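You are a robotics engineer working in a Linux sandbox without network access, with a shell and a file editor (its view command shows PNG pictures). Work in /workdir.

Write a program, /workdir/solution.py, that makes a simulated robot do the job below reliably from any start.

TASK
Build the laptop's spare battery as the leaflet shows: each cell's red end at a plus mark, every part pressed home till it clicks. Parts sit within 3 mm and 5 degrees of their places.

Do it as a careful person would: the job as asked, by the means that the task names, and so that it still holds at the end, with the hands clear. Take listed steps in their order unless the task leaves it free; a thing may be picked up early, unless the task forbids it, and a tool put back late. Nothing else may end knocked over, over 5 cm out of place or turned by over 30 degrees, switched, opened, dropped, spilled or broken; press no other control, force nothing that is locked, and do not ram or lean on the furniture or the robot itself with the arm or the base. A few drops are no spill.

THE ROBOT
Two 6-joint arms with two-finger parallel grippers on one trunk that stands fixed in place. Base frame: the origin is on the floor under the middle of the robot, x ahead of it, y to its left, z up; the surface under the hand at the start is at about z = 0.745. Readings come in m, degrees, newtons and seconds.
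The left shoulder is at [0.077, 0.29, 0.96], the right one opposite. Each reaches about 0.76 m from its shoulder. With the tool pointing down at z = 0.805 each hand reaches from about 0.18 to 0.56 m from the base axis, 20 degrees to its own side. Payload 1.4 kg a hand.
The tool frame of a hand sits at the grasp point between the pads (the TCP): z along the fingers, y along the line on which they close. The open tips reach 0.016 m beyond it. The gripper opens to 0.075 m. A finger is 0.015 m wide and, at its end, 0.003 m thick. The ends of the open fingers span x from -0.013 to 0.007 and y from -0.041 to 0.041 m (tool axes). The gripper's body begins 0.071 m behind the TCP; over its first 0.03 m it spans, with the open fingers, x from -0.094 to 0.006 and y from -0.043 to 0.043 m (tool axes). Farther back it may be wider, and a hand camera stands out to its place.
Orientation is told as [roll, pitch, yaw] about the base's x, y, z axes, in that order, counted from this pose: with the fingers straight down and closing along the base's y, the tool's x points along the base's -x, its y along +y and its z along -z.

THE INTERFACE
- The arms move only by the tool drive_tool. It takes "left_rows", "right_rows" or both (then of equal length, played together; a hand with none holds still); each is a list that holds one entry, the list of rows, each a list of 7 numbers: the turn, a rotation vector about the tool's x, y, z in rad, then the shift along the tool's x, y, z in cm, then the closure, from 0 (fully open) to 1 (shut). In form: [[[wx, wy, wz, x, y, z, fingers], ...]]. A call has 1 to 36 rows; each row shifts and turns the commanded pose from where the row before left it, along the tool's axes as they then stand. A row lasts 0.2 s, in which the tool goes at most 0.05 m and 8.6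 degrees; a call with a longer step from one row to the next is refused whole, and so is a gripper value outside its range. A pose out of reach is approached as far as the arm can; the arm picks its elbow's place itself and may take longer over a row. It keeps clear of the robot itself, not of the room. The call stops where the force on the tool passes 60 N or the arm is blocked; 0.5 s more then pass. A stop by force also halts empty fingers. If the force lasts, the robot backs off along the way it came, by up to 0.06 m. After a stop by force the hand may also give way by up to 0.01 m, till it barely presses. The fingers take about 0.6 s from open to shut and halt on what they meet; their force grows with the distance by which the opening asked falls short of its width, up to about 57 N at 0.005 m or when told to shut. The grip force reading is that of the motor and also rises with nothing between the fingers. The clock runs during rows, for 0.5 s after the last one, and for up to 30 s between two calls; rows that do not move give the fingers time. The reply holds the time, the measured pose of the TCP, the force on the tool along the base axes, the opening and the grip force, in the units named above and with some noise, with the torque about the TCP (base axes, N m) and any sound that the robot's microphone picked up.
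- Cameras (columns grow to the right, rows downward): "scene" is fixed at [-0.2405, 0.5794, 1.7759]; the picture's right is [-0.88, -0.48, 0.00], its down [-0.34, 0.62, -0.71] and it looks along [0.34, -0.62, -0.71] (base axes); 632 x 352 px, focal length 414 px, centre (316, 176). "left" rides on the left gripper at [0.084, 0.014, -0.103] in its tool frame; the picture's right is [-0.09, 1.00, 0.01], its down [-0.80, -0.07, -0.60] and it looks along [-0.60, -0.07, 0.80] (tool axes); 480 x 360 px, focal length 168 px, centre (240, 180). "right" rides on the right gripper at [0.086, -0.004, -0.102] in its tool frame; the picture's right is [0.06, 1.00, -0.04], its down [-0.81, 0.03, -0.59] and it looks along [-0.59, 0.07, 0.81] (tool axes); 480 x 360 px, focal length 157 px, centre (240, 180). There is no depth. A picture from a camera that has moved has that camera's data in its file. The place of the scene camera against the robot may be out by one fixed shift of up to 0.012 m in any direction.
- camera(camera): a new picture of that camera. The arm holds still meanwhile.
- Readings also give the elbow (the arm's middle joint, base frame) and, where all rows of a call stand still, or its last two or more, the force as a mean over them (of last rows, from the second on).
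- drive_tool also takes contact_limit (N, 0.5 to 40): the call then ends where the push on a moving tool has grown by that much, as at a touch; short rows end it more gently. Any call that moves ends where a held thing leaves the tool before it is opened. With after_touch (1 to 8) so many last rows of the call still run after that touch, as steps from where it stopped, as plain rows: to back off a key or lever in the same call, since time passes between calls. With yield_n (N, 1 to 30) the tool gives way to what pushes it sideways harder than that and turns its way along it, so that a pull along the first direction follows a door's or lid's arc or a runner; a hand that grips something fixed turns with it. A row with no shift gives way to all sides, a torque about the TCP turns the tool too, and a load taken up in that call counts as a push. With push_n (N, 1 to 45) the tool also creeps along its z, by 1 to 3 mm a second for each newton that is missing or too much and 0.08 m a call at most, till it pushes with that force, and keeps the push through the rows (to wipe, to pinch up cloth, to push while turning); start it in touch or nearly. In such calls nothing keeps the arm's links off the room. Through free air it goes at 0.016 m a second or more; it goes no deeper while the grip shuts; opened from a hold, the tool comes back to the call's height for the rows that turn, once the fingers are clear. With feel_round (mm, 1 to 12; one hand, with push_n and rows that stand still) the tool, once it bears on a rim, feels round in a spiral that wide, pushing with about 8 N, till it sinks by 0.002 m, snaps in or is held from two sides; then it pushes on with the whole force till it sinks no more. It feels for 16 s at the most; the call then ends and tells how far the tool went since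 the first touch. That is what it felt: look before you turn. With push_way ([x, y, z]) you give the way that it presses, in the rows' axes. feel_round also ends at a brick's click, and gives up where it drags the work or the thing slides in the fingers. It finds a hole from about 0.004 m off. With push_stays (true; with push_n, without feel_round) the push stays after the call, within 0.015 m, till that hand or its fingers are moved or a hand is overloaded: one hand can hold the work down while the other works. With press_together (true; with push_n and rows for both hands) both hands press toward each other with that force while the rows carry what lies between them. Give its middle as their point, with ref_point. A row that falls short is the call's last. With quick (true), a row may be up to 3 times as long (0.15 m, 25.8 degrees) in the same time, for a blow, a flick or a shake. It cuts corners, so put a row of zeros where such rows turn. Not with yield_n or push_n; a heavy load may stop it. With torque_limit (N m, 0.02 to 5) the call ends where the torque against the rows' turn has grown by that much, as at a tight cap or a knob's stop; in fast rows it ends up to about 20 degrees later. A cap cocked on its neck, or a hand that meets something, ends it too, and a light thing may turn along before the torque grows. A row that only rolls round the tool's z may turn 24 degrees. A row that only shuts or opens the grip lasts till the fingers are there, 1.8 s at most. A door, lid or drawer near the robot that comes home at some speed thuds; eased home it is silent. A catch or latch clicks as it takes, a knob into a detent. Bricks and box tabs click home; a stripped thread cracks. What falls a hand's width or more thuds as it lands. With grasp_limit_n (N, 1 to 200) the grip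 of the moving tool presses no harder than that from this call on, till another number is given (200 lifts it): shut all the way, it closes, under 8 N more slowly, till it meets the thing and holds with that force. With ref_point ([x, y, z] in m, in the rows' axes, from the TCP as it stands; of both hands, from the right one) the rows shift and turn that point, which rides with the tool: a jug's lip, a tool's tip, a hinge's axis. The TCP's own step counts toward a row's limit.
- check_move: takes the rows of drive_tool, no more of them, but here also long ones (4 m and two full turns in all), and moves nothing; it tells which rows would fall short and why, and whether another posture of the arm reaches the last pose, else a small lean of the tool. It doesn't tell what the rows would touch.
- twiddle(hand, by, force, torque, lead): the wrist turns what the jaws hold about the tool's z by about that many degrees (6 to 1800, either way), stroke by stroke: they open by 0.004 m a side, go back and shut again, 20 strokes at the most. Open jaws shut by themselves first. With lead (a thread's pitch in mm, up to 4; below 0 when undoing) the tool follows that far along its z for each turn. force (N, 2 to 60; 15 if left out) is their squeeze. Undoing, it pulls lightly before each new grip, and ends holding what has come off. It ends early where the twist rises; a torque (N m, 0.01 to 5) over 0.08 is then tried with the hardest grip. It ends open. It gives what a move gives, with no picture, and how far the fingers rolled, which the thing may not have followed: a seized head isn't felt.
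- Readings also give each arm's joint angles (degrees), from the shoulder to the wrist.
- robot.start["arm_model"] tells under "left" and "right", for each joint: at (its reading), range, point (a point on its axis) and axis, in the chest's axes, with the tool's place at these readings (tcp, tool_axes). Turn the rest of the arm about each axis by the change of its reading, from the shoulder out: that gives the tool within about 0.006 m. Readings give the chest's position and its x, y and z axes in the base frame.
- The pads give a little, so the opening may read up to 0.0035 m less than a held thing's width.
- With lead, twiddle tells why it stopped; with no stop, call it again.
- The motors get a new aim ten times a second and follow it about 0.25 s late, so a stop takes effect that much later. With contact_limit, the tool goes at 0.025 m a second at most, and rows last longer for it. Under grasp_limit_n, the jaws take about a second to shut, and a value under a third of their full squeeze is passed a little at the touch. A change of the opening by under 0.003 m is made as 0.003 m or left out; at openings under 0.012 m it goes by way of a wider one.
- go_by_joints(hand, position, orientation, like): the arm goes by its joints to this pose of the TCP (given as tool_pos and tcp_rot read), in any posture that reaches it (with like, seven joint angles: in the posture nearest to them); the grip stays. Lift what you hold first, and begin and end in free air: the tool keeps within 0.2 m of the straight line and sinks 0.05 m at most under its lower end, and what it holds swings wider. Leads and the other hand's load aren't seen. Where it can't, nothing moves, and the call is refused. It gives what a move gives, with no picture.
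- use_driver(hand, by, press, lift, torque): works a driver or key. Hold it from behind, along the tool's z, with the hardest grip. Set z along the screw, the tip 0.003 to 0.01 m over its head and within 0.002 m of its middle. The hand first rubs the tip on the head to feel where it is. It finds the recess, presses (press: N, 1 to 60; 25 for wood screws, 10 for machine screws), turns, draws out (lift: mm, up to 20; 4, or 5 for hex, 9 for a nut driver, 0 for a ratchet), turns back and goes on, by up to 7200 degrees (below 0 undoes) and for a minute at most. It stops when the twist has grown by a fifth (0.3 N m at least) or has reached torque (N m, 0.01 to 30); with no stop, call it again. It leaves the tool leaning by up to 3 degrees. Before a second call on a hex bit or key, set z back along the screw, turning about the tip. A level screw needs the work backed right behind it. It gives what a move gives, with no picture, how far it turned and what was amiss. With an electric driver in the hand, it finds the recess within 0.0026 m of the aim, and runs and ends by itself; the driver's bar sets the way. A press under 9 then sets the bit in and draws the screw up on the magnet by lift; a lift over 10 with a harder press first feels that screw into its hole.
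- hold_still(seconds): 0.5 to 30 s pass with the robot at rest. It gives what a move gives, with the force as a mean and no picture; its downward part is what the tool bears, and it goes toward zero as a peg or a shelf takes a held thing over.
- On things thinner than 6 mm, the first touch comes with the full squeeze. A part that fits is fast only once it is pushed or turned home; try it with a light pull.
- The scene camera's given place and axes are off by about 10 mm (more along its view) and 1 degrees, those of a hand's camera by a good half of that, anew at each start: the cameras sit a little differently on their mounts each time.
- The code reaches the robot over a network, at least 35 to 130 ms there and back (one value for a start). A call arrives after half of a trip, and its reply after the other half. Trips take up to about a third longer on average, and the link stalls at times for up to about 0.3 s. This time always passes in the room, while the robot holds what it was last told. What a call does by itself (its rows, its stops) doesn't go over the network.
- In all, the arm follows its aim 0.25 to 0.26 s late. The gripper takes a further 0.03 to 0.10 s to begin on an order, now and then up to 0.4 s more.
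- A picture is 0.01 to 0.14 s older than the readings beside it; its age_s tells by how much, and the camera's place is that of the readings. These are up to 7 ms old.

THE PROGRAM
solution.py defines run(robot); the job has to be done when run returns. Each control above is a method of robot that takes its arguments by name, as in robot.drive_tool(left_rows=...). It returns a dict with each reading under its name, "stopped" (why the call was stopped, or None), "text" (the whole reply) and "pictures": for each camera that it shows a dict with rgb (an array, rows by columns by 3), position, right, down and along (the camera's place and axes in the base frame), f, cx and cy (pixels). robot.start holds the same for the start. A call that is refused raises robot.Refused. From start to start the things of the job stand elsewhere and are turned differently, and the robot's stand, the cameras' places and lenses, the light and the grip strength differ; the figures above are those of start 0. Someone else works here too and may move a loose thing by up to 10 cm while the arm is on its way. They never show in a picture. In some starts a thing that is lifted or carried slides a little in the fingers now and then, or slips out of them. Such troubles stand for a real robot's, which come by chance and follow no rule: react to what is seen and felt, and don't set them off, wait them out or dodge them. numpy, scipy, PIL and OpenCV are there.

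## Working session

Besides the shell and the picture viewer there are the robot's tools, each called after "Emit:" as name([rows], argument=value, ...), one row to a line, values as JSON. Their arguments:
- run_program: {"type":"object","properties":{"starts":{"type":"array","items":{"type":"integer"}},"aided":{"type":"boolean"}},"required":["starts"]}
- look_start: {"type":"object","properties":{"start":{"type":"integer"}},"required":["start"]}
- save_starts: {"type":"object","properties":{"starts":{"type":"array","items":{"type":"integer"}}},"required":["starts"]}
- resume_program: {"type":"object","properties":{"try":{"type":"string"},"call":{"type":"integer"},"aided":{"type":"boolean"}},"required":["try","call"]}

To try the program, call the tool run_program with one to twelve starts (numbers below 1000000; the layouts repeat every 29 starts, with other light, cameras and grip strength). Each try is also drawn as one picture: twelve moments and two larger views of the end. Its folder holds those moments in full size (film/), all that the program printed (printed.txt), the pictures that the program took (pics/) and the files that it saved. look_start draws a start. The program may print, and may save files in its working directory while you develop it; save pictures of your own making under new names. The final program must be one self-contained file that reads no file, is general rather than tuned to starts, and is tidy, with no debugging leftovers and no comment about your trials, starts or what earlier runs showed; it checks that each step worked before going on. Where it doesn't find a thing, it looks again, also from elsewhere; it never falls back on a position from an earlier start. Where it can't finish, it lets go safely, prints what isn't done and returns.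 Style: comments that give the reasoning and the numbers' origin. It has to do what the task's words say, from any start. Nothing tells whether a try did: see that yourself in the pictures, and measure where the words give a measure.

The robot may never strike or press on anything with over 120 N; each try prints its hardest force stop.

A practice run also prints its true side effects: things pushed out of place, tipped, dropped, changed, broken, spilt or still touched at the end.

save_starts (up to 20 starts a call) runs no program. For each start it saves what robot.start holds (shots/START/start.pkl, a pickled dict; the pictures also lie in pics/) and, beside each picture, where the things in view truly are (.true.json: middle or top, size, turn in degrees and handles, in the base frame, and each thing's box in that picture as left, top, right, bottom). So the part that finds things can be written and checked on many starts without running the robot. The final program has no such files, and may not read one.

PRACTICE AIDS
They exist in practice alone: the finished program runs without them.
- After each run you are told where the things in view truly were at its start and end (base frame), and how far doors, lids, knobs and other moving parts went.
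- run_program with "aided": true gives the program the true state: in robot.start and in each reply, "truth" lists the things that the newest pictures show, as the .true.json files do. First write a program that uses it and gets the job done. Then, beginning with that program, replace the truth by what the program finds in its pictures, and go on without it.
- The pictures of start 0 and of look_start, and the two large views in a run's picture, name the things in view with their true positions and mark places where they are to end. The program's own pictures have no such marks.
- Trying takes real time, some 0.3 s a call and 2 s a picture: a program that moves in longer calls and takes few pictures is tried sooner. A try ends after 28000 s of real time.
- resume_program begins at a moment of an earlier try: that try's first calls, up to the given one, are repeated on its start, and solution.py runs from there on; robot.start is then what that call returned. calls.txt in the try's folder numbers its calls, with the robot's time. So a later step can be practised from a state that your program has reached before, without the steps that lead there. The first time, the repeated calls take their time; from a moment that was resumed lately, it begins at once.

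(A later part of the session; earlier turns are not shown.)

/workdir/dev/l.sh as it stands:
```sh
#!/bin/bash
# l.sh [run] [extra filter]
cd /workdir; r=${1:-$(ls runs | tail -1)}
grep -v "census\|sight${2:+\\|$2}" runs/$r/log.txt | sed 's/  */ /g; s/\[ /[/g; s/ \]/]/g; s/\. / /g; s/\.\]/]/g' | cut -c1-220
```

```bash
cd /workdir && dev/l.sh 032_start0 " held\|  z \| watch" | tail -11 | cut -c1-140;  dev/l.sh 032_start4 "  z " | sed -n '/= guard/,$p' | cut -c1-200 | head -48; ls -l --time-style=full-iso runs/032_start*/state*.pkl | awk '{print $7,$9}' | sort | cut -c1-8,19-
```

```text
PLAN lid 0.79 2.37 right [0 -1 0] -0.16 0 False
 grip 56.7 56.57 [0 -0.2 0 0.8 0.3 2.3]
 over [-1 -1 0] [-4.1 1.3 0.2 3.4 3.9 13.1] TRUE [2.9 2.2 14.6] yaw 0 tilt 2 sh 768 4
 dip 5.99 [2.2 4.7 7.5] [0.2 -0.4 1.8] TRUE [2.9 2.2 8.6] yaw 0 tilt 2 sh 769 1
 drawn [-1 -0.8 3.8] [-0.6 -3.6 0.2] TRUE [0 0 4.6] yaw 0 tilt 1 sh 769 1
 low [-1.7 -0.7 1.5] [1 0.4 4.3] TRUE [0.1 -1 3.6] yaw 0 tilt 1 sh 769 1
 level [-0.4 0.5 0 -1.8 -1 0.1] [-0.5 -1.4 4.6] TRUE [-1 -0.1 2.6] yaw 0 tilt 3 sh 768 3
 push 12 [1.3 0.4 11.2] TRUE [-1 -0.1 2.6] yaw 0 tilt 3 sh 768 3
 [705] ['heard: snap']
 push 22 [-1.8 -0.5 21.3] TRUE [0 0 1.6] yaw 0 tilt 3 sh 768 3
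cpu 85 call 711 t 973
===== guard board call 556 t 0
 identify 562 guard board [16.2 8.2 8.2 5.7] [0 0 1] [246.4 -215.4 766.1]
 identify 567 guard board [31.8 16.5 16 11.5] [0 0 1] [246.5 -214.6 766.5]
PLAN guard board 5.86 8.38 right [0 1 0] 32.74 0 False
 watch 571 guard board 0.8 0.62 [-0.1 0.2 -0.3 -1.3 -1 0.7]
 watch 574 guard board 0.69 0.46 [-0.2 0 0 0.9 0.8 0.7]
 grip 18.0 18.35 [0 0 0.2 0.8 -0.5 -0.3]
 held 581 0.97 0.98 False [0.2 0.3 0.1 0 -0.2 0.1] [0.4 0.6 0.2 0.1 -0.3 0.5]
 held 584 0.51 0.35 False [-0.1 0 0 0 0 0.2] [-0.1 -9.8 0.2 1.6 0 0.8]
 watch 584 shell 0.94 0.87 [0.1 0 0.2 -1.8 -0.3 -0.5]
 held 587 0.52 0.56 True [-0.1 -0.1 0 0.1 0 0.2] [-0.3 13.5 -0.4 -1.9 -0.3 2.6]
 watch 587 shell 0.88 0.87 [0.1 0.1 -0.1 1.1 1.3 -0.6]
 over [-1 -1 0] [5.1 -12 -0.1 1.3 2.1 12.7] TRUE [4.4 3.4 10] yaw -1 tilt 25 sh 766 0
 dip 5.42 [1 2 8.7] [-2.5 -0.8 6] TRUE [5.4 3.3 8] yaw -1 tilt 25 sh 765 0
 drawn [-1.9 1.1 7.3] [-1.2 -6.2 11.1] TRUE [4.4 3.4 7] yaw -3 tilt 26 sh 765 0
 low [-2.2 0.8 6.9] [-3 -6.4 11] TRUE [4.4 3.4 7] yaw -2 tilt 26 sh 765 0
 level [0.2 -0.1 -0.2 -0.2 1.7 8.2] [-0.4 -1.8 4.5] TRUE [5.4 4.3 7] yaw -1 tilt 13 sh 765 0
 held 610 0.56 0.63 False [0.2 0.2 0.2 0.2 0.1 0.4] [0.4 -1.9 -0.4 1.5 0.2 0]
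 watch 610 shell 0.95 0.89 [0.1 0 0 -1.5 0.1 0.1]
 held 613 0.44 0.53 True [-0.1 0 0 0 0 0.1] [-0.1 -7.3 -0.2 1.8 0 -0.2]
 watch 613 shell 0.95 0.89 [0 0.1 0 0.1 -0.1 -0.1]
 over [-1 -1 0] [5 -13.5 -0.2 1.6 2.4 12.9] TRUE [3.4 3.4 9] yaw -2 tilt 20 sh 766 0
 dip 5.42 [-0.3 2.3 8.6] [-1.4 -0.4 4] TRUE [1.4 4.4 7] yaw -1 tilt 18 sh 765 0
 drawn [-1.5 2 7.7] [0.6 -5.6 9.3] TRUE [1.4 4.4 6] yaw -2 tilt 19 sh 765 0
 low [-2 1.7 7.3] [-1.1 -6.9 11.5] TRUE [0.4 4.4 6] yaw -2 tilt 19 sh 765 0
 level [0.6 -0.1 0.1 -1.9 3 7.4] [0.5 -0.5 6.1] TRUE [-0.6 4.4 6] yaw 0 tilt 6 sh 765 0
 held 634 0.56 0.69 True [0.2 -0.4 -0.4 0.1 0 0.2] [0.6 -6.7 -0.1 0.2 0 1.5]
 watch 634 shell 0.93 0.9 [0 0 0 0 0.1 -0.1]
 held 637 0.34 0.7 True [-0.1 3.5 -0.8 -0.3 -0.1 0.6] [0 2.5 0 -2 -0.1 0.5]
 watch 637 shell 0.87 0.88 [0.1 0 0 -0.1 0.1 0]
 over [-1 -1 0] [4.9 -11.9 0.1 1.6 2.9 12.9] TRUE [4.4 4.4 8] yaw -1 tilt 15 sh 766 0
 dip 5.42 [-0.2 4.1 9.1] [-2.3 -2.1 6.2] TRUE [2.4 5.4 7] yaw 0 tilt 13 sh 765 0
 drawn [-2.8 3.5 8.5] [1 -6 10.6] TRUE [1.4 6.4 6] yaw -1 tilt 15 sh 765 0
 low [-3.3 3.3 8.1] [-0.2 -6.9 12.1] TRUE [1.4 6.4 6] yaw -1 tilt 15 sh 765 0
 level [0.3 0.4 0.4 -3.8 4 8.4] [-0.3 -0.7 5.7] TRUE [-0.6 6.4 6] yaw 0 tilt 2 sh 765 0
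 held 659 0.3 0.66 True [-0.2 -0.1 0.1 0 0 -0.2] [-0.2 -4 0.6 2.8 -0.1 0.3]
 watch 659 shell 0.93 0.88 [0.1 0 0 -0.3 0.4 0.2]
 held 662 0.6 0.79 True [-0.2 0.1 0.2 0 -0.1 0.6] [-0.3 13.1 0.4 -1.5 -0.2 2.1]
 watch 662 shell 0.9 0.88 [0 0 -0.1 -0.1 0 -0.2]
 over [-1 -1 0] [5.1 -11.6 0.1 1.9 2.4 12.7] TRUE [5.4 4.3 7] yaw -2 tilt 24 sh 766 0
 dip 5.42 [-0.3 1.4 10.5] [-4.5 -3.8 9] TRUE [4.4 4.4 7] yaw -2 tilt 23 sh 765 0
 [673] ['right hand out of reach, approached as far as the arm can: row 1 (row 1: joint 6 at its end (1 is at the shoulder); short by 0.004 m and 1.0 degrees)']
TROUBLE 673 the right arm could not reach
 [688] ['stopped in row 3 (right hand): the force on the tool passed its limit at 60 N (the readings are from after the stop); the commanded pose is now the measured one']
TROUBLE 688 stopped in row 3 (right hand): the force on the tool passed its limit at 60 N (the readings are from after the stop); the commanded pose is now the measured one
PLAN guard board 1.87 4.44 right [0 -1 0] -11.4 0 False
 watch 710 guard board 0.92 0.76 [0.2 0 -1.8 12 -1.1 0.2]
 watch 713 guard board 0.9 0.69 [0.1 0.3 -0.3 0 -0.8 0.7]
01:13:31 runs/032_start0/state60.pkl
01:13:48 runs/032_start4/state63.pkl
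01:15:26 runs/032_start0/state129.pkl
01:16:17 runs/032_start4/state147.pkl
01:17:38 runs/032_start0/state206.pkl
01:18:06 runs/032_start4/state210.pkl
01:19:32 runs/032_start0/state267.pkl
01:20:08 runs/032_start4/state279.pkl
01:21:21 runs/032_start0/state332.pkl
01:22:04 runs/032_start4/state341.pkl
01:23:05 runs/032_start0/state392.pkl
01:24:58 runs/032_start0/state454.pkl
01:25:11 runs/032_start4/state445.pkl
01:27:12 runs/032_start0/state516.pkl
01:28:30 runs/032_start4/state556.pkl
01:32:48 runs/032_start0/state659.pkl
01:34:49 runs/032_start0/state711.pkl
01:36:52 runs/032_start4/state756.pkl
01:41:22 runs/032_start4/state873.pkl
01:45:50 runs/032_start4/state975.pkl
```

View /workdir/runs/032_start0/film.png

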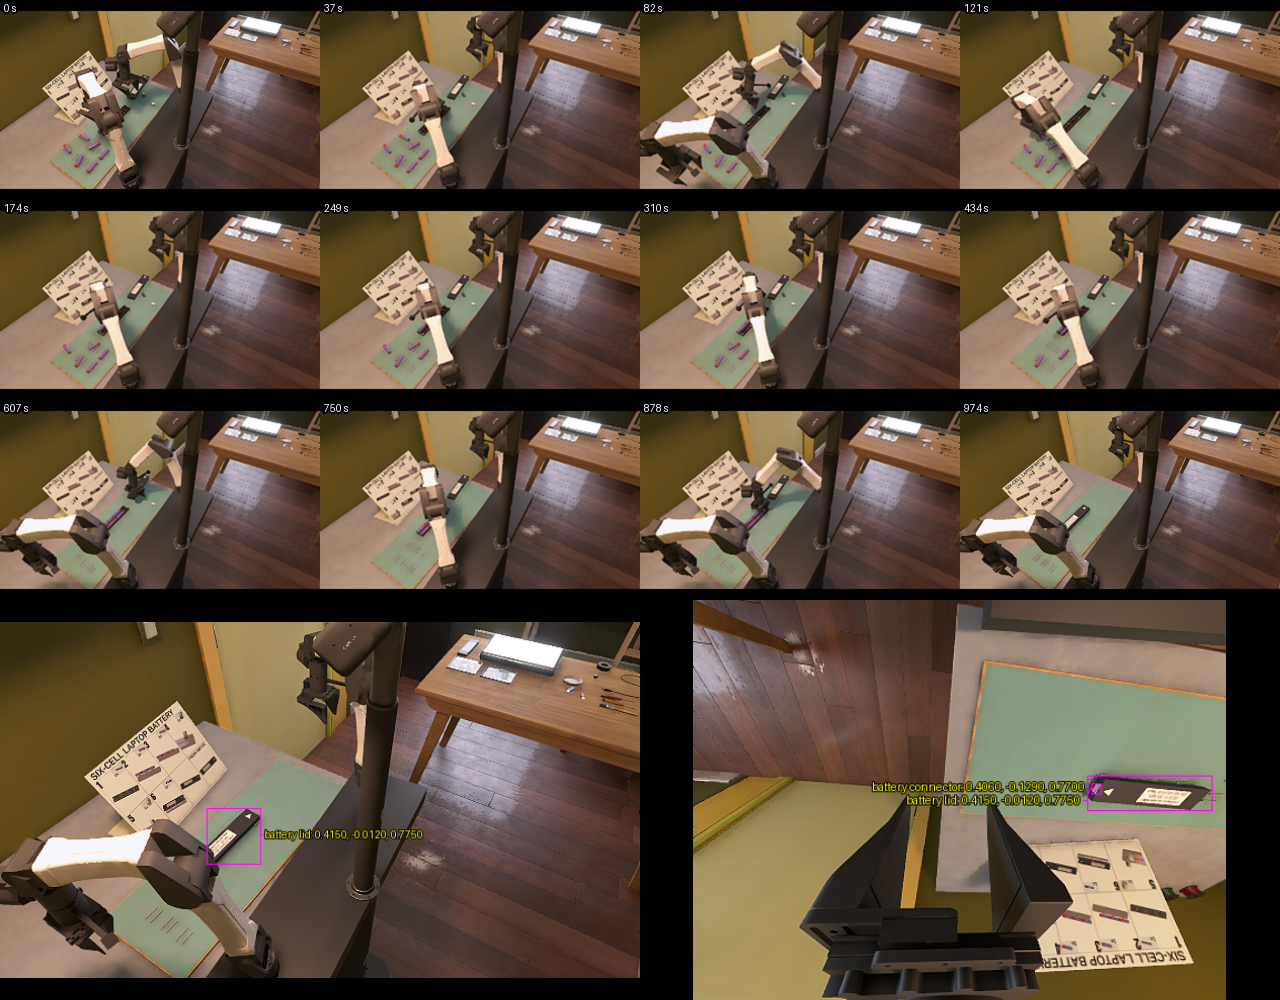

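```bash
cd /workdir && wc -l src/*.py && cat src/80_job.py
```

```text
  106 src/10_geometry.py
  116 src/20_shapes.py
  195 src/30_vision.py
  150 src/40_model.py
  195 src/50_arm.py
  111 src/60_find.py
  234 src/70_bench.py
  418 src/80_job.py
 1525 total
# ---------------------------------------------------------------- the job

STEEPEST = 37  # degrees of tilt at which the gripper's body or its camera comes down to the tips' level
REGRIP = 7  # the cost of a stop on the board: as much as a tilt of 40 degrees

# Grips on each kind: the part's axis along which the fingers close, its width there, the point
# between the pads and how far the tips reach beyond it (mm).
GRIPS = {'cell': [(Y, 18.2, 0 * Z, 2.5)], 'lid': [(Y, 55.3, 1 * Z, 4)],
         'guard board': [(Y, 19.6, 2.5 * Z, 2.5), (X, 12, 3 * Z, 2.5)],
         'connector': [(Y, 22, 2.5 * Z, 1.5), (X, 14.3, 2.5 * Z, 1.5)]}
# Heights over its seat (mm) at which each kind rests on the shell's rim and on its catch, and the
# degrees by which it is dipped lengthwise and crosswise.  The lid goes round the rim, not into it.
POCKETS = {'cell': (13.5, 6, (7, 0, 0)), 'guard board': (5.3, 1, (12, 5, 0)),
           'connector': (8.5, 6, (0, 10, 0)), 'lid': (5.7, 1, (-1, -4, 0))}
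CATCH = {kind: catch for kind, (_, catch, _) in POCKETS.items()}


class Grip:
    def __init__(self, arm, axis, width, middle, depth, tilt):
        self.arm, self.width = arm, width
        upright = frame(np.c_[np.cross(Z, axis), axis, -Z], middle)
        self.tool = upright @ turn(tilt * DEG * Y) @ shift((depth - TIP) * Z)  # in the part's frame

    def tool_at(self, pose, roll=0):
        """The tool's pose on a part at that pose, with the hand leaning sideways by `roll` degrees."""
        return turned(pose, roll * DEG * np.cross((pose @ self.tool)[:3, 1], -Z)) @ self.tool


class Tuck:
    """A way into a pocket: one corner is dipped in and drawn against the walls, which lines the part up."""

    def __init__(self, thing, seat, way, roll):
        rim, self.catch, dips = POCKETS[thing.kind]
        drops = np.abs(dips) * DEG * thing.shape.high / MM
        self.clear = rim + drops.sum()  # the low corner is level with the rim
        self.dipped = self.clear - 2 * drops[drops > 0].min()  # a high edge lies on the rim
        self.seat, self.way, self.roll = seat, np.array(way), turn(roll * DEG * X)
        self.lean, self.foot = np.cross(Z, self.way * dips) * DEG, Z * thing.shape.low[2]

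    def pose(self, height, along=0, leaning=1):
        """The part's pose in the shell's frame: `height` mm over its seat and `along` mm beyond the walls."""
        foot = shift((self.way * along + Z * height) * MM + self.foot)
        return self.seat @ foot @ turn(self.lean * leaning) @ shift(-self.foot) @ self.roll


def tilt_of(tool):
    """Degrees by which the tool is pitched from the vertical about the line on which it closes."""
    return np.arctan2(tool[2, 0], -tool[2, 2]) / DEG


def release_pose(thing, spot, hold):
    """The tool's pose for setting a thing down, and by how many degrees the thing has to tip over from there."""
    tool = spot @ inverse(hold)
    excess = tilt_of(tool) - np.clip(tilt_of(tool), 2 - STEEPEST, STEEPEST - 2)
    pose = turned(spot, -excess * DEG * tool[:3, 1])
    lowest = [carry(each, thing.shape.points)[:, 2].min() for each in (spot, pose)]
    return shift(Z * (lowest[0] - lowest[1])) @ pose @ inverse(hold), abs(excess)


class Job(Bench):

    def seats(self):
        """The kinds and their seats in the shell, in the leaflet's order."""
        seats = [('cell', (x, y, 11.5), way) for (x, y), way in zip(cell_bays(), self.plus_ends)]
        seats += [('guard board', (95.8, 0, 13), 1), ('connector', (115.2, 0, 11.2), 1), ('lid', (0, 0, 14), 1)]
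        return [(kind, frame(np.diag([way, way, 1]), np.multiply(at, self.unit))) for kind, at, way in seats]

    # ---- planning

    def grips(self, thing):
        tilts = np.arange(-15, 16) * 11.4 if len(UPS[thing.kind]) > 1 else range(-30, 31, 10)
        return [Grip(arm, axis * way, width * self.unit, middle * self.unit, depth * self.unit, tilt)
                for axis, width, middle, depth in GRIPS[thing.kind]
                for arm, way, tilt in itertools.product(self.arms, (1, -1), tilts)]

    def clearance(self, thing, tool, opening):
        """Millimetres from the hand to the nearest other thing."""
        points = carry(tool, hand_points(opening))
        return min((shape.distance(carry(inverse(pose), points)) / MM for shape, pose in self.others(thing)
                    if apart(pose, tool) < shape.high[0] + .16), default=99)

    def effort(self, thing, grip, tool):
        """The cost of having the tool there: upright, well within reach and with room round the fingers is best."""
        if abs(tilt_of(tool)) > STEEPEST or abs(tool[2, 1]) > .4:
            return np.inf
        if min(self.room(grip.arm, tool), self.room(grip.arm, raised(tool, 50))) < 0:
            return np.inf
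        clear = self.clearance(thing, tool, grip.width + 4 * MM)
        if clear < -1:
            return np.inf
        cramped = 1 / (clear + 2) + 1 / grip.arm.model.margin(tool) + 2 / (grip.arm.body_gap(tool) + 3)
        return (tilt_of(tool) / 15)**2 + 10 * abs(tool[2, 1]) + 10 * cramped

    def best_roll(self, thing, grip):
        """(cost, roll) of picking, with the least sideways lean that works."""
        costs = ((self.effort(thing, grip, grip.tool_at(thing.pose, roll)), roll) for roll in (0, 10, -10, 20, -20))
        return next((item for item in costs if item[0] < np.inf), (np.inf, 0))

    def free_places(self, thing):
        """Places for setting a thing down, on the bare strip of the board between the jig and the robot."""
        places = [np.r_[carry(self.jig, (x, y, 0))[:2], self.board]
                  for y in (-.105, -.14) for x in (0, .08, -.07, .16, .24)]
        points = [place + 10 * MM * Z for place in places]
        gaps = [min(shape.distance(carry(inverse(pose), [point])) for shape, pose in self.others(thing)) for point in points]
        return [place for place, gap in zip(places, gaps) if gap > min(.055, max(gaps) - MM)]

    def spots(self, thing, up):
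        for place, yaw in itertools.product(self.free_places(thing)[:5], range(0, 360, 30)):
            spot = thing.resting(up, place, heading(self.jig[:3, 0]) + yaw * DEG)
            points = carry(spot, thing.shape.points[::5])
            if all(shape.distance(carry(inverse(pose), points)) > 12 * MM for shape, pose in self.others(thing)):
                yield spot

    def release_effort(self, thing, grip, spot):
        most = {'guard board': 36, 'connector': 24}.get(thing.kind, 0)  # they fall back from 54 and 39 degrees
        if abs(tilt_of(spot @ grip.tool)) > STEEPEST - 2 + most:
            return np.inf
        tool, tipping = release_pose(thing, spot, inverse(grip.tool))
        return self.effort(thing, grip, tool) + tipping / 10

    def best_tuck(self, thing, grip, seat):
        """(cost, tuck).  Tabs and an open end let board and connector be drawn only toward the cells."""
        ways = {'cell': (X, -X), 'lid': (X + Y, X - Y, Y - X, -X - Y)}.get(thing.kind, (Y - X, -X - Y))
        for roll in (0, 10, -10) if thing.kind == 'cell' else (0,):
            costs = {tuck: np.mean([self.effort(thing, grip, self.shell.pose @ tuck.pose(tuck.catch, 0, leaning) @ grip.tool)
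                                    for leaning in (0, 1)])
                     for tuck in [Tuck(thing, seat, way, roll) for way in ways]}
            if min(costs.values()) < np.inf:
                break
        return min(costs.values()), min(costs, key=costs.get)

    def plan(self, thing, seat):
        """The first move of the cheapest way to the seat: (grip, roll in picking, tuck, spot on the board or None).

        A thing goes by way of the board when it has to be turned over, turned round or handed on.
        """
        grips = self.grips(thing)
        picks, rolls = zip(*[self.best_roll(thing, grip) for grip in grips])
        puts, tucks = zip(*[self.best_tuck(thing, grip, seat) for grip in grips])
        onward = np.array(puts)  # the cost of all that follows each grip
        if min(picks + onward) > min(picks) + min(puts) + REGRIP:
            ups = [up for n, up in enumerate(UPS[thing.kind]) if n < 2 or up @ thing.pose[2, :3] > .9]
            spots = [spot for up in ups for spot in self.spots(thing, up)]
            downs = np.array([[self.release_effort(thing, grip, spot) for spot in spots] for grip in grips])
            again = np.array([[self.effort(thing, grip, spot @ grip.tool) for spot in spots] for grip in grips])
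            for _ in range(3):
                by_spot = downs + REGRIP + (again + onward[:, None]).min(0)
                onward = np.minimum(puts, by_spot.min(1, initial=np.inf))
        best = np.argmin(picks + onward)
        note('PLAN', thing.kind, picks[best], onward[best], grips[best].arm.side, grips[best].tool[:3, 1], tilt_of(grips[best].tool_at(thing.pose)), rolls[best], onward[best] < puts[best])
        if picks[best] + onward[best] == np.inf:
            raise Trouble(f'no hand can take the {thing.kind} where it lies')
        spot = spots[by_spot[best].argmin()] if onward[best] < puts[best] else None
        return grips[best], rolls[best], tucks[best], spot

    def handiest(self, things, seat):
        """Of several like things, the one that goes into the seat most easily."""
        grips = self.grips(things[0])
        puts = [self.best_tuck(things[0], grip, seat)[0] for grip in grips]
        return min(things, key=lambda thing: min(self.best_roll(thing, grip)[0] + min(put, 50) for grip, put in zip(grips, puts)))

    # ---- handling

    def confirm(self, view, thing, degrees=.3, millimetres=.6):
        """Like watch, but a thing that has gone is forgotten, so that it will be searched for."""
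        if not self.watch(view, thing, degrees, millimetres) and not self.watch(view, thing, 4, 5):
            self.forget(thing)
            raise Trouble(f'the {thing.kind} is not where it was')

    def forget(self, thing):
        self.things.remove(thing)
        self.lost = thing

    def watch_held(self, arm):
        """Measure how the thing sits in the fingers; it may have slid or swung between the pads."""
        view, thing = arm.look(), arm.held
        still = self.match(view, thing, thing.cov + doubt(thing.pose, .2, .2))
        slid = self.match(view, thing, thing.cov + doubt(thing.pose, (1, 7, 1), (4, .5, 2), view.tool))
        change = abs(step_between(still.pose, slid.pose))
        far = change[:3].max() > 3 * DEG or change[3:].max() > 2 * MM
        fit = slid if slid.share > still.share + (0 if far else .08) else still
        note(' held', view.n, still.share, slid.share, fit is slid, step_between(thing.pose, still.pose) / U, step_between(thing.pose, slid.pose) / U)
        if fit.share < .4:
            raise Trouble(f'the {thing.kind} is not seen in the fingers')
        thing.pose, thing.cov, arm.hold = fit.pose, fit.cov, inverse(view.tool) @ fit.pose
        return view

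    def pick(self, thing, grip, roll):
        """Take the thing up.  If it sticks in the shell and that comes along, put both back and say no."""
        arm = grip.arm
        slack = next((slack for slack in (14, 9) if self.clearance(thing, grip.tool_at(thing.pose, roll), grip.width + slack * MM) > 2), 5)
        arm.set_opening(grip.width + slack * MM)
        self.travel(arm, raised(grip.tool_at(thing.pose, roll), 50))
        self.confirm(arm.look(), thing, (.5, .5, 3), (3, 3, 1))
        arm.descend(grip.tool_at(thing.pose, roll), (30, 20))
        self.confirm(arm.look(), thing)
        note('  z', (thing.pose[2, 3] - self.board) / self.unit)
        goal = grip.tool_at(thing.pose, roll)
        arm.descend(goal, (12,))
        arm.settle(raised(goal, 12), slack / 6)
        arm.descend(goal, (5, 1))
        arm.settle(goal, 1.5)
        for _ in range(3):
            arm.set_opening(0, grasp_limit_n=40)
            note(' grip', arm.opening / MM, grip.width / MM, step_between(goal, arm.pose) / U)
            if arm.opening < grip.width + 1.5 * MM:
                break
            arm.set_opening(grip.width + slack * MM)  # the tips met a rail beside the thing: try a little higher
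            arm.creep_up(1.5)
        if not -3.5 * MM < arm.opening - grip.width < 1.5 * MM:  # the pads give by up to 3.5 mm
            arm.set_opening(grip.width + slack * MM)
            self.forget(thing)
            raise Trouble(f'the fingers did not close on the {thing.kind}')
        # The pads centre the thing and square it; along them it stays as it lay.
        miss = step_between(arm.pose, goal) * (0, 1, 0, 1, 0, 1)
        arm.held, arm.grip, arm.hold = thing, grip, stepped(np.eye(4), miss) @ inverse(grip.tool)
        thing.cov = doubt(arm.hold, (.7, 2, .7), (1.5, .6, .6))
        if self.shell.shape.distance(carry(inverse(self.shell.pose) @ thing.pose, thing.shape.points)) < 2 * MM:
            arm.withdraw(14)
            if not self.watch(arm.look(), self.shell, (.2, .2, 1), (3, 3, .5)) and thing.kind != 'lid':
                arm.lower(goal)
                self.release(arm, 5)
                return False
        arm.withdraw(45)
        self.watch_held(arm)
        return True

    def release(self, arm, slack):
        thing = arm.held
        thing.pose, arm.held = arm.pose @ arm.hold, None
        thing.cov = doubt(thing.pose, 2, 1.5)
        arm.push(0)
        arm.set_opening(arm.grip.width + slack * MM)
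        arm.withdraw(22, Z - arm.pose[2, 1] * arm.pose[:3, 1])  # along the pads, so that they hook nothing

    def set_down(self, arm, spot):
        thing = arm.held
        tool, tipping = release_pose(thing, spot, arm.hold)
        self.travel(arm, raised(tool, 25))
        arm.descend(tool, (10, 4, 1))
        arm.settle(tool, 3)
        self.release(arm, 12)
        thing.pose, thing.cov = spot, doubt(spot, (.5, .5, 4), (4, 4, 1))
        if tipping:  # see how it has come to lie
            self.forget(thing)

    def find_seat(self, view, millimetres):
        """Follow the shell, which slides about in its jig but keeps its height."""
        shell = self.shell
        shell.cov = shell.cov + doubt(shell.pose, (.2, .2, millimetres / 3), (millimetres, millimetres, .5))
        if not self.watch(view, shell, 0, 0) and not self.watch(view, shell, 2, 5):
            self.lost = shell
            raise Trouble('the shell is not where it was')

    def tuck_in(self, arm, tuck):
        """One try at laying the held thing into its pocket.  Gives the height (mm) over its seat at which it rests."""
        def goal(*place):
            return self.shell.pose @ tuck.pose(*place) @ inverse(arm.hold)

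        def offset():
            return step_between(self.shell.pose @ tuck.seat, arm.pose @ arm.hold)

        covers = arm.held.kind == 'lid'  # from right above, the lid hides the shell
        above = goal(tuck.clear + 23, -3)
        self.travel(arm, shift(-.075 * covers * self.shell.pose[:3, 1]) @ above)
        self.find_seat(self.watch_held(arm), 2.5)
        if covers:
            arm.line(above)
        arm.descend(goal(tuck.clear, -3), (16, 10))
        view = self.watch_held(arm)
        if not covers:
            self.find_seat(view, .6)
        arm.settle(goal(tuck.clear + 5, -3), .8)
        note('  over', tuck.way, offset() / U, tell(self, arm.held, tuck.seat))
        arm.descend(goal(tuck.dipped, -3), (6, 3, 0, -1))
        note('  dip', tuck.dipped, offset()[3:] / MM, arm.force, tell(self, arm.held, tuck.seat))
        for _ in range(5):
            arm.steer(goal(tuck.dipped + 1, 2.5))
        note('  drawn', offset()[3:] / MM, arm.force, tell(self, arm.held, tuck.seat))
        arm.lower(goal(tuck.catch, 2.5))
        note('  low', offset()[3:] / MM, arm.force, tell(self, arm.held, tuck.seat))
        arm.level(goal(0, 0, 0))
        arm.push(5)
        note('  level', offset() / U, arm.force, tell(self, arm.held, tuck.seat))
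        return offset()[5] / MM

    def insert(self, arm, tuck):
        thing = arm.held
        for attempt in range(6):
            if self.tuck_in(arm, tuck) < tuck.catch + 2.5 + attempt / 2 or self.clicked():
                break
        else:
            raise Trouble(f'the {thing.kind} did not go into its pocket')
        try:
            if thing.kind != 'cell':  # the fingertips beside a cell would meet the walls first
                self.push_home(arm, 52)
        finally:  # once pushed, the thing may stick, so it is never pulled back
            self.release(arm, 5)
            thing.pose = self.shell.pose @ tuck.pose(tuck.catch, 0, 0)

    def push_home(self, arm, most):
        for newtons in range(12, most + 1, 10):
            if not self.clicked():
                arm.push(newtons)
                note('  push', newtons, arm.force, tell(self, *self.now))

    def lies_in(self, thing, seat):
        """Whether the thing lies the right way round in its pocket, if not yet home."""
        local = inverse(self.shell.pose @ seat) @ thing.pose
        note('  lies', thing.kind, step_between(np.eye(4), local) / U, tell(self, thing, seat)) if norm(local[:3, 3]) < .03 else 0
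        return (local[0, 0] > np.cos(9 * DEG) and (thing.kind == 'cell' or local[2, 2] > np.cos(9 * DEG))
                and norm(local[:2, 3]) < 3 * MM and local[2, 3] < (CATCH[thing.kind] + 4) * MM)

    def press(self, thing, seat):
        """Press on the thing's top with the fingertips, harder and harder, till it clicks."""
        def cost(grip):
            tool = raised(grip.tool_at(self.shell.pose @ seat), catch)
            detour = norm(step_between(grip.arm.pose, tool)[:3]) / 2 + grip.arm.parked
            return self.effort(thing, grip, tool) + abs(tilt_of(tool)) / 2 + detour

        width, catch = {'cell': 6, 'lid': 30}.get(thing.kind, 9) * MM, CATCH[thing.kind]
        grip = min((Grip(arm, way * Y, width, thing.shape.high[2] * Z, 0, tilt)
                    for arm, way, tilt in itertools.product(self.arms, (1, -1), range(-30, 31, 10))), key=cost)
        arm = grip.arm
        self.travel(arm, raised(grip.tool_at(self.shell.pose @ seat), 30))
        for most in (22, 32, 32, 52, 52) if thing.kind == 'cell' else (52, 52):
            view = arm.look()
            if thing.kind != 'lid':
                self.find_seat(view, 2.5)
            self.confirm(view, thing, 3, 2)
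            if not self.lies_in(thing, seat):
                raise Trouble(f'the {thing.kind} lies askew')
            # A thing that has tipped wedges under a press on its middle, but comes free under one on its high end.
            slope = (inverse(self.shell.pose) @ thing.pose)[2, 0]
            spot = X * np.sign(slope) * (abs(slope) * thing.shape.high[0] > 2 * MM) * .6 * thing.shape.high
            goal = grip.tool_at(self.shell.pose @ seat @ shift(spot))
            arm.set_opening(width)
            arm.descend(goal, (catch + 12, catch + 6))
            arm.settle(raised(goal, catch + 4), 1)
            arm.lower(raised(goal, catch))
            note('  touch', spot[0] / MM, step_between(goal, arm.pose) / U, tell(self, thing, seat))
            self.push_home(arm, most)
            arm.withdraw(30)
            if self.clicked():
                return
            arm.set_opening(.035)
        raise Trouble(f'the {thing.kind} did not click home')

    def clicked(self):
        return any(arm.clicks for arm in self.arms)

    def put_away(self, arm):
        """Set down what the hand holds, wherever that is easiest."""
        thing = arm.held
        if thing and arm.opening < arm.grip.width - 5 * MM:
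            thing.pose, arm.held = arm.pose @ arm.hold, None
            self.forget(thing)
        elif thing:
            spots = [spot for up in UPS[thing.kind] for spot in self.spots(thing, up)]
            self.set_down(arm, min(spots, key=lambda spot: self.release_effort(thing, arm.grip, spot)))

    def advance(self, kind, seat):
        """One move toward having a part of that kind in the seat."""
        for arm in self.arms:
            self.put_away(arm)
        if self.lost:
            lost, self.lost = self.lost, None
            self.search(lost.kind, lost.pose[:3, 3])
        if not self.loose(kind):
            self.search(kind, self.lookouts(1 if kind == 'cell' else -1)[0][0])
        thing = self.handiest(self.lying_at(kind, seat) or self.loose(kind), seat)
        grip, roll, tuck, spot = self.plan(thing, seat)
        self.now = thing, seat  # note(
        if self.pick(thing, grip, roll):
            if spot is not None:
                return self.set_down(grip.arm, spot)
            self.insert(grip.arm, tuck)
        if not self.clicked():
            self.press(thing, seat)

    def lying_at(self, kind, seat):
        return [thing for thing in self.loose(kind) if apart(thing.pose, self.shell.pose @ seat) < .04]

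    def install(self, kind, seat):
        for arm in self.arms:
            arm.clicks = 0
        failures = []
        for _ in range(10):
            try:
                self.advance(kind, seat)
            except Trouble as trouble:
                note('TROUBLE', ROBOT.n, trouble)
                failures.append(str(trouble))
                if len(failures) > 3: raise  # note(
            if self.clicked():
                break
        else:
            raise Trouble('; '.join(dict.fromkeys(failures)))
        self.things = [thing for thing in self.things if thing not in self.lying_at(kind, seat)]
        self.seated.append((Thing(kind, self.shape_of(kind), seat), seat))
        self.shell.shape = self.shape_of('shell')
        for arm in self.arms:
            if not arm.parked and kind != 'lid':  # with the hand empty, the view of the shell is at its best
                arm.set_opening(.04)
                self.watch(arm.look(), self.shell, (.3, .3, 1), (2.5, 2.5, .7))

    def build(self):
        for kind, seat in self.seats()[len(self.seated):]:
            note('=====', kind, checkpoint(self))
            self.install(kind, seat)
        for arm in self.arms:
            self.park(arm)


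def run(robot):
    job = Job(robot)
    job.survey()
    job.build()
```

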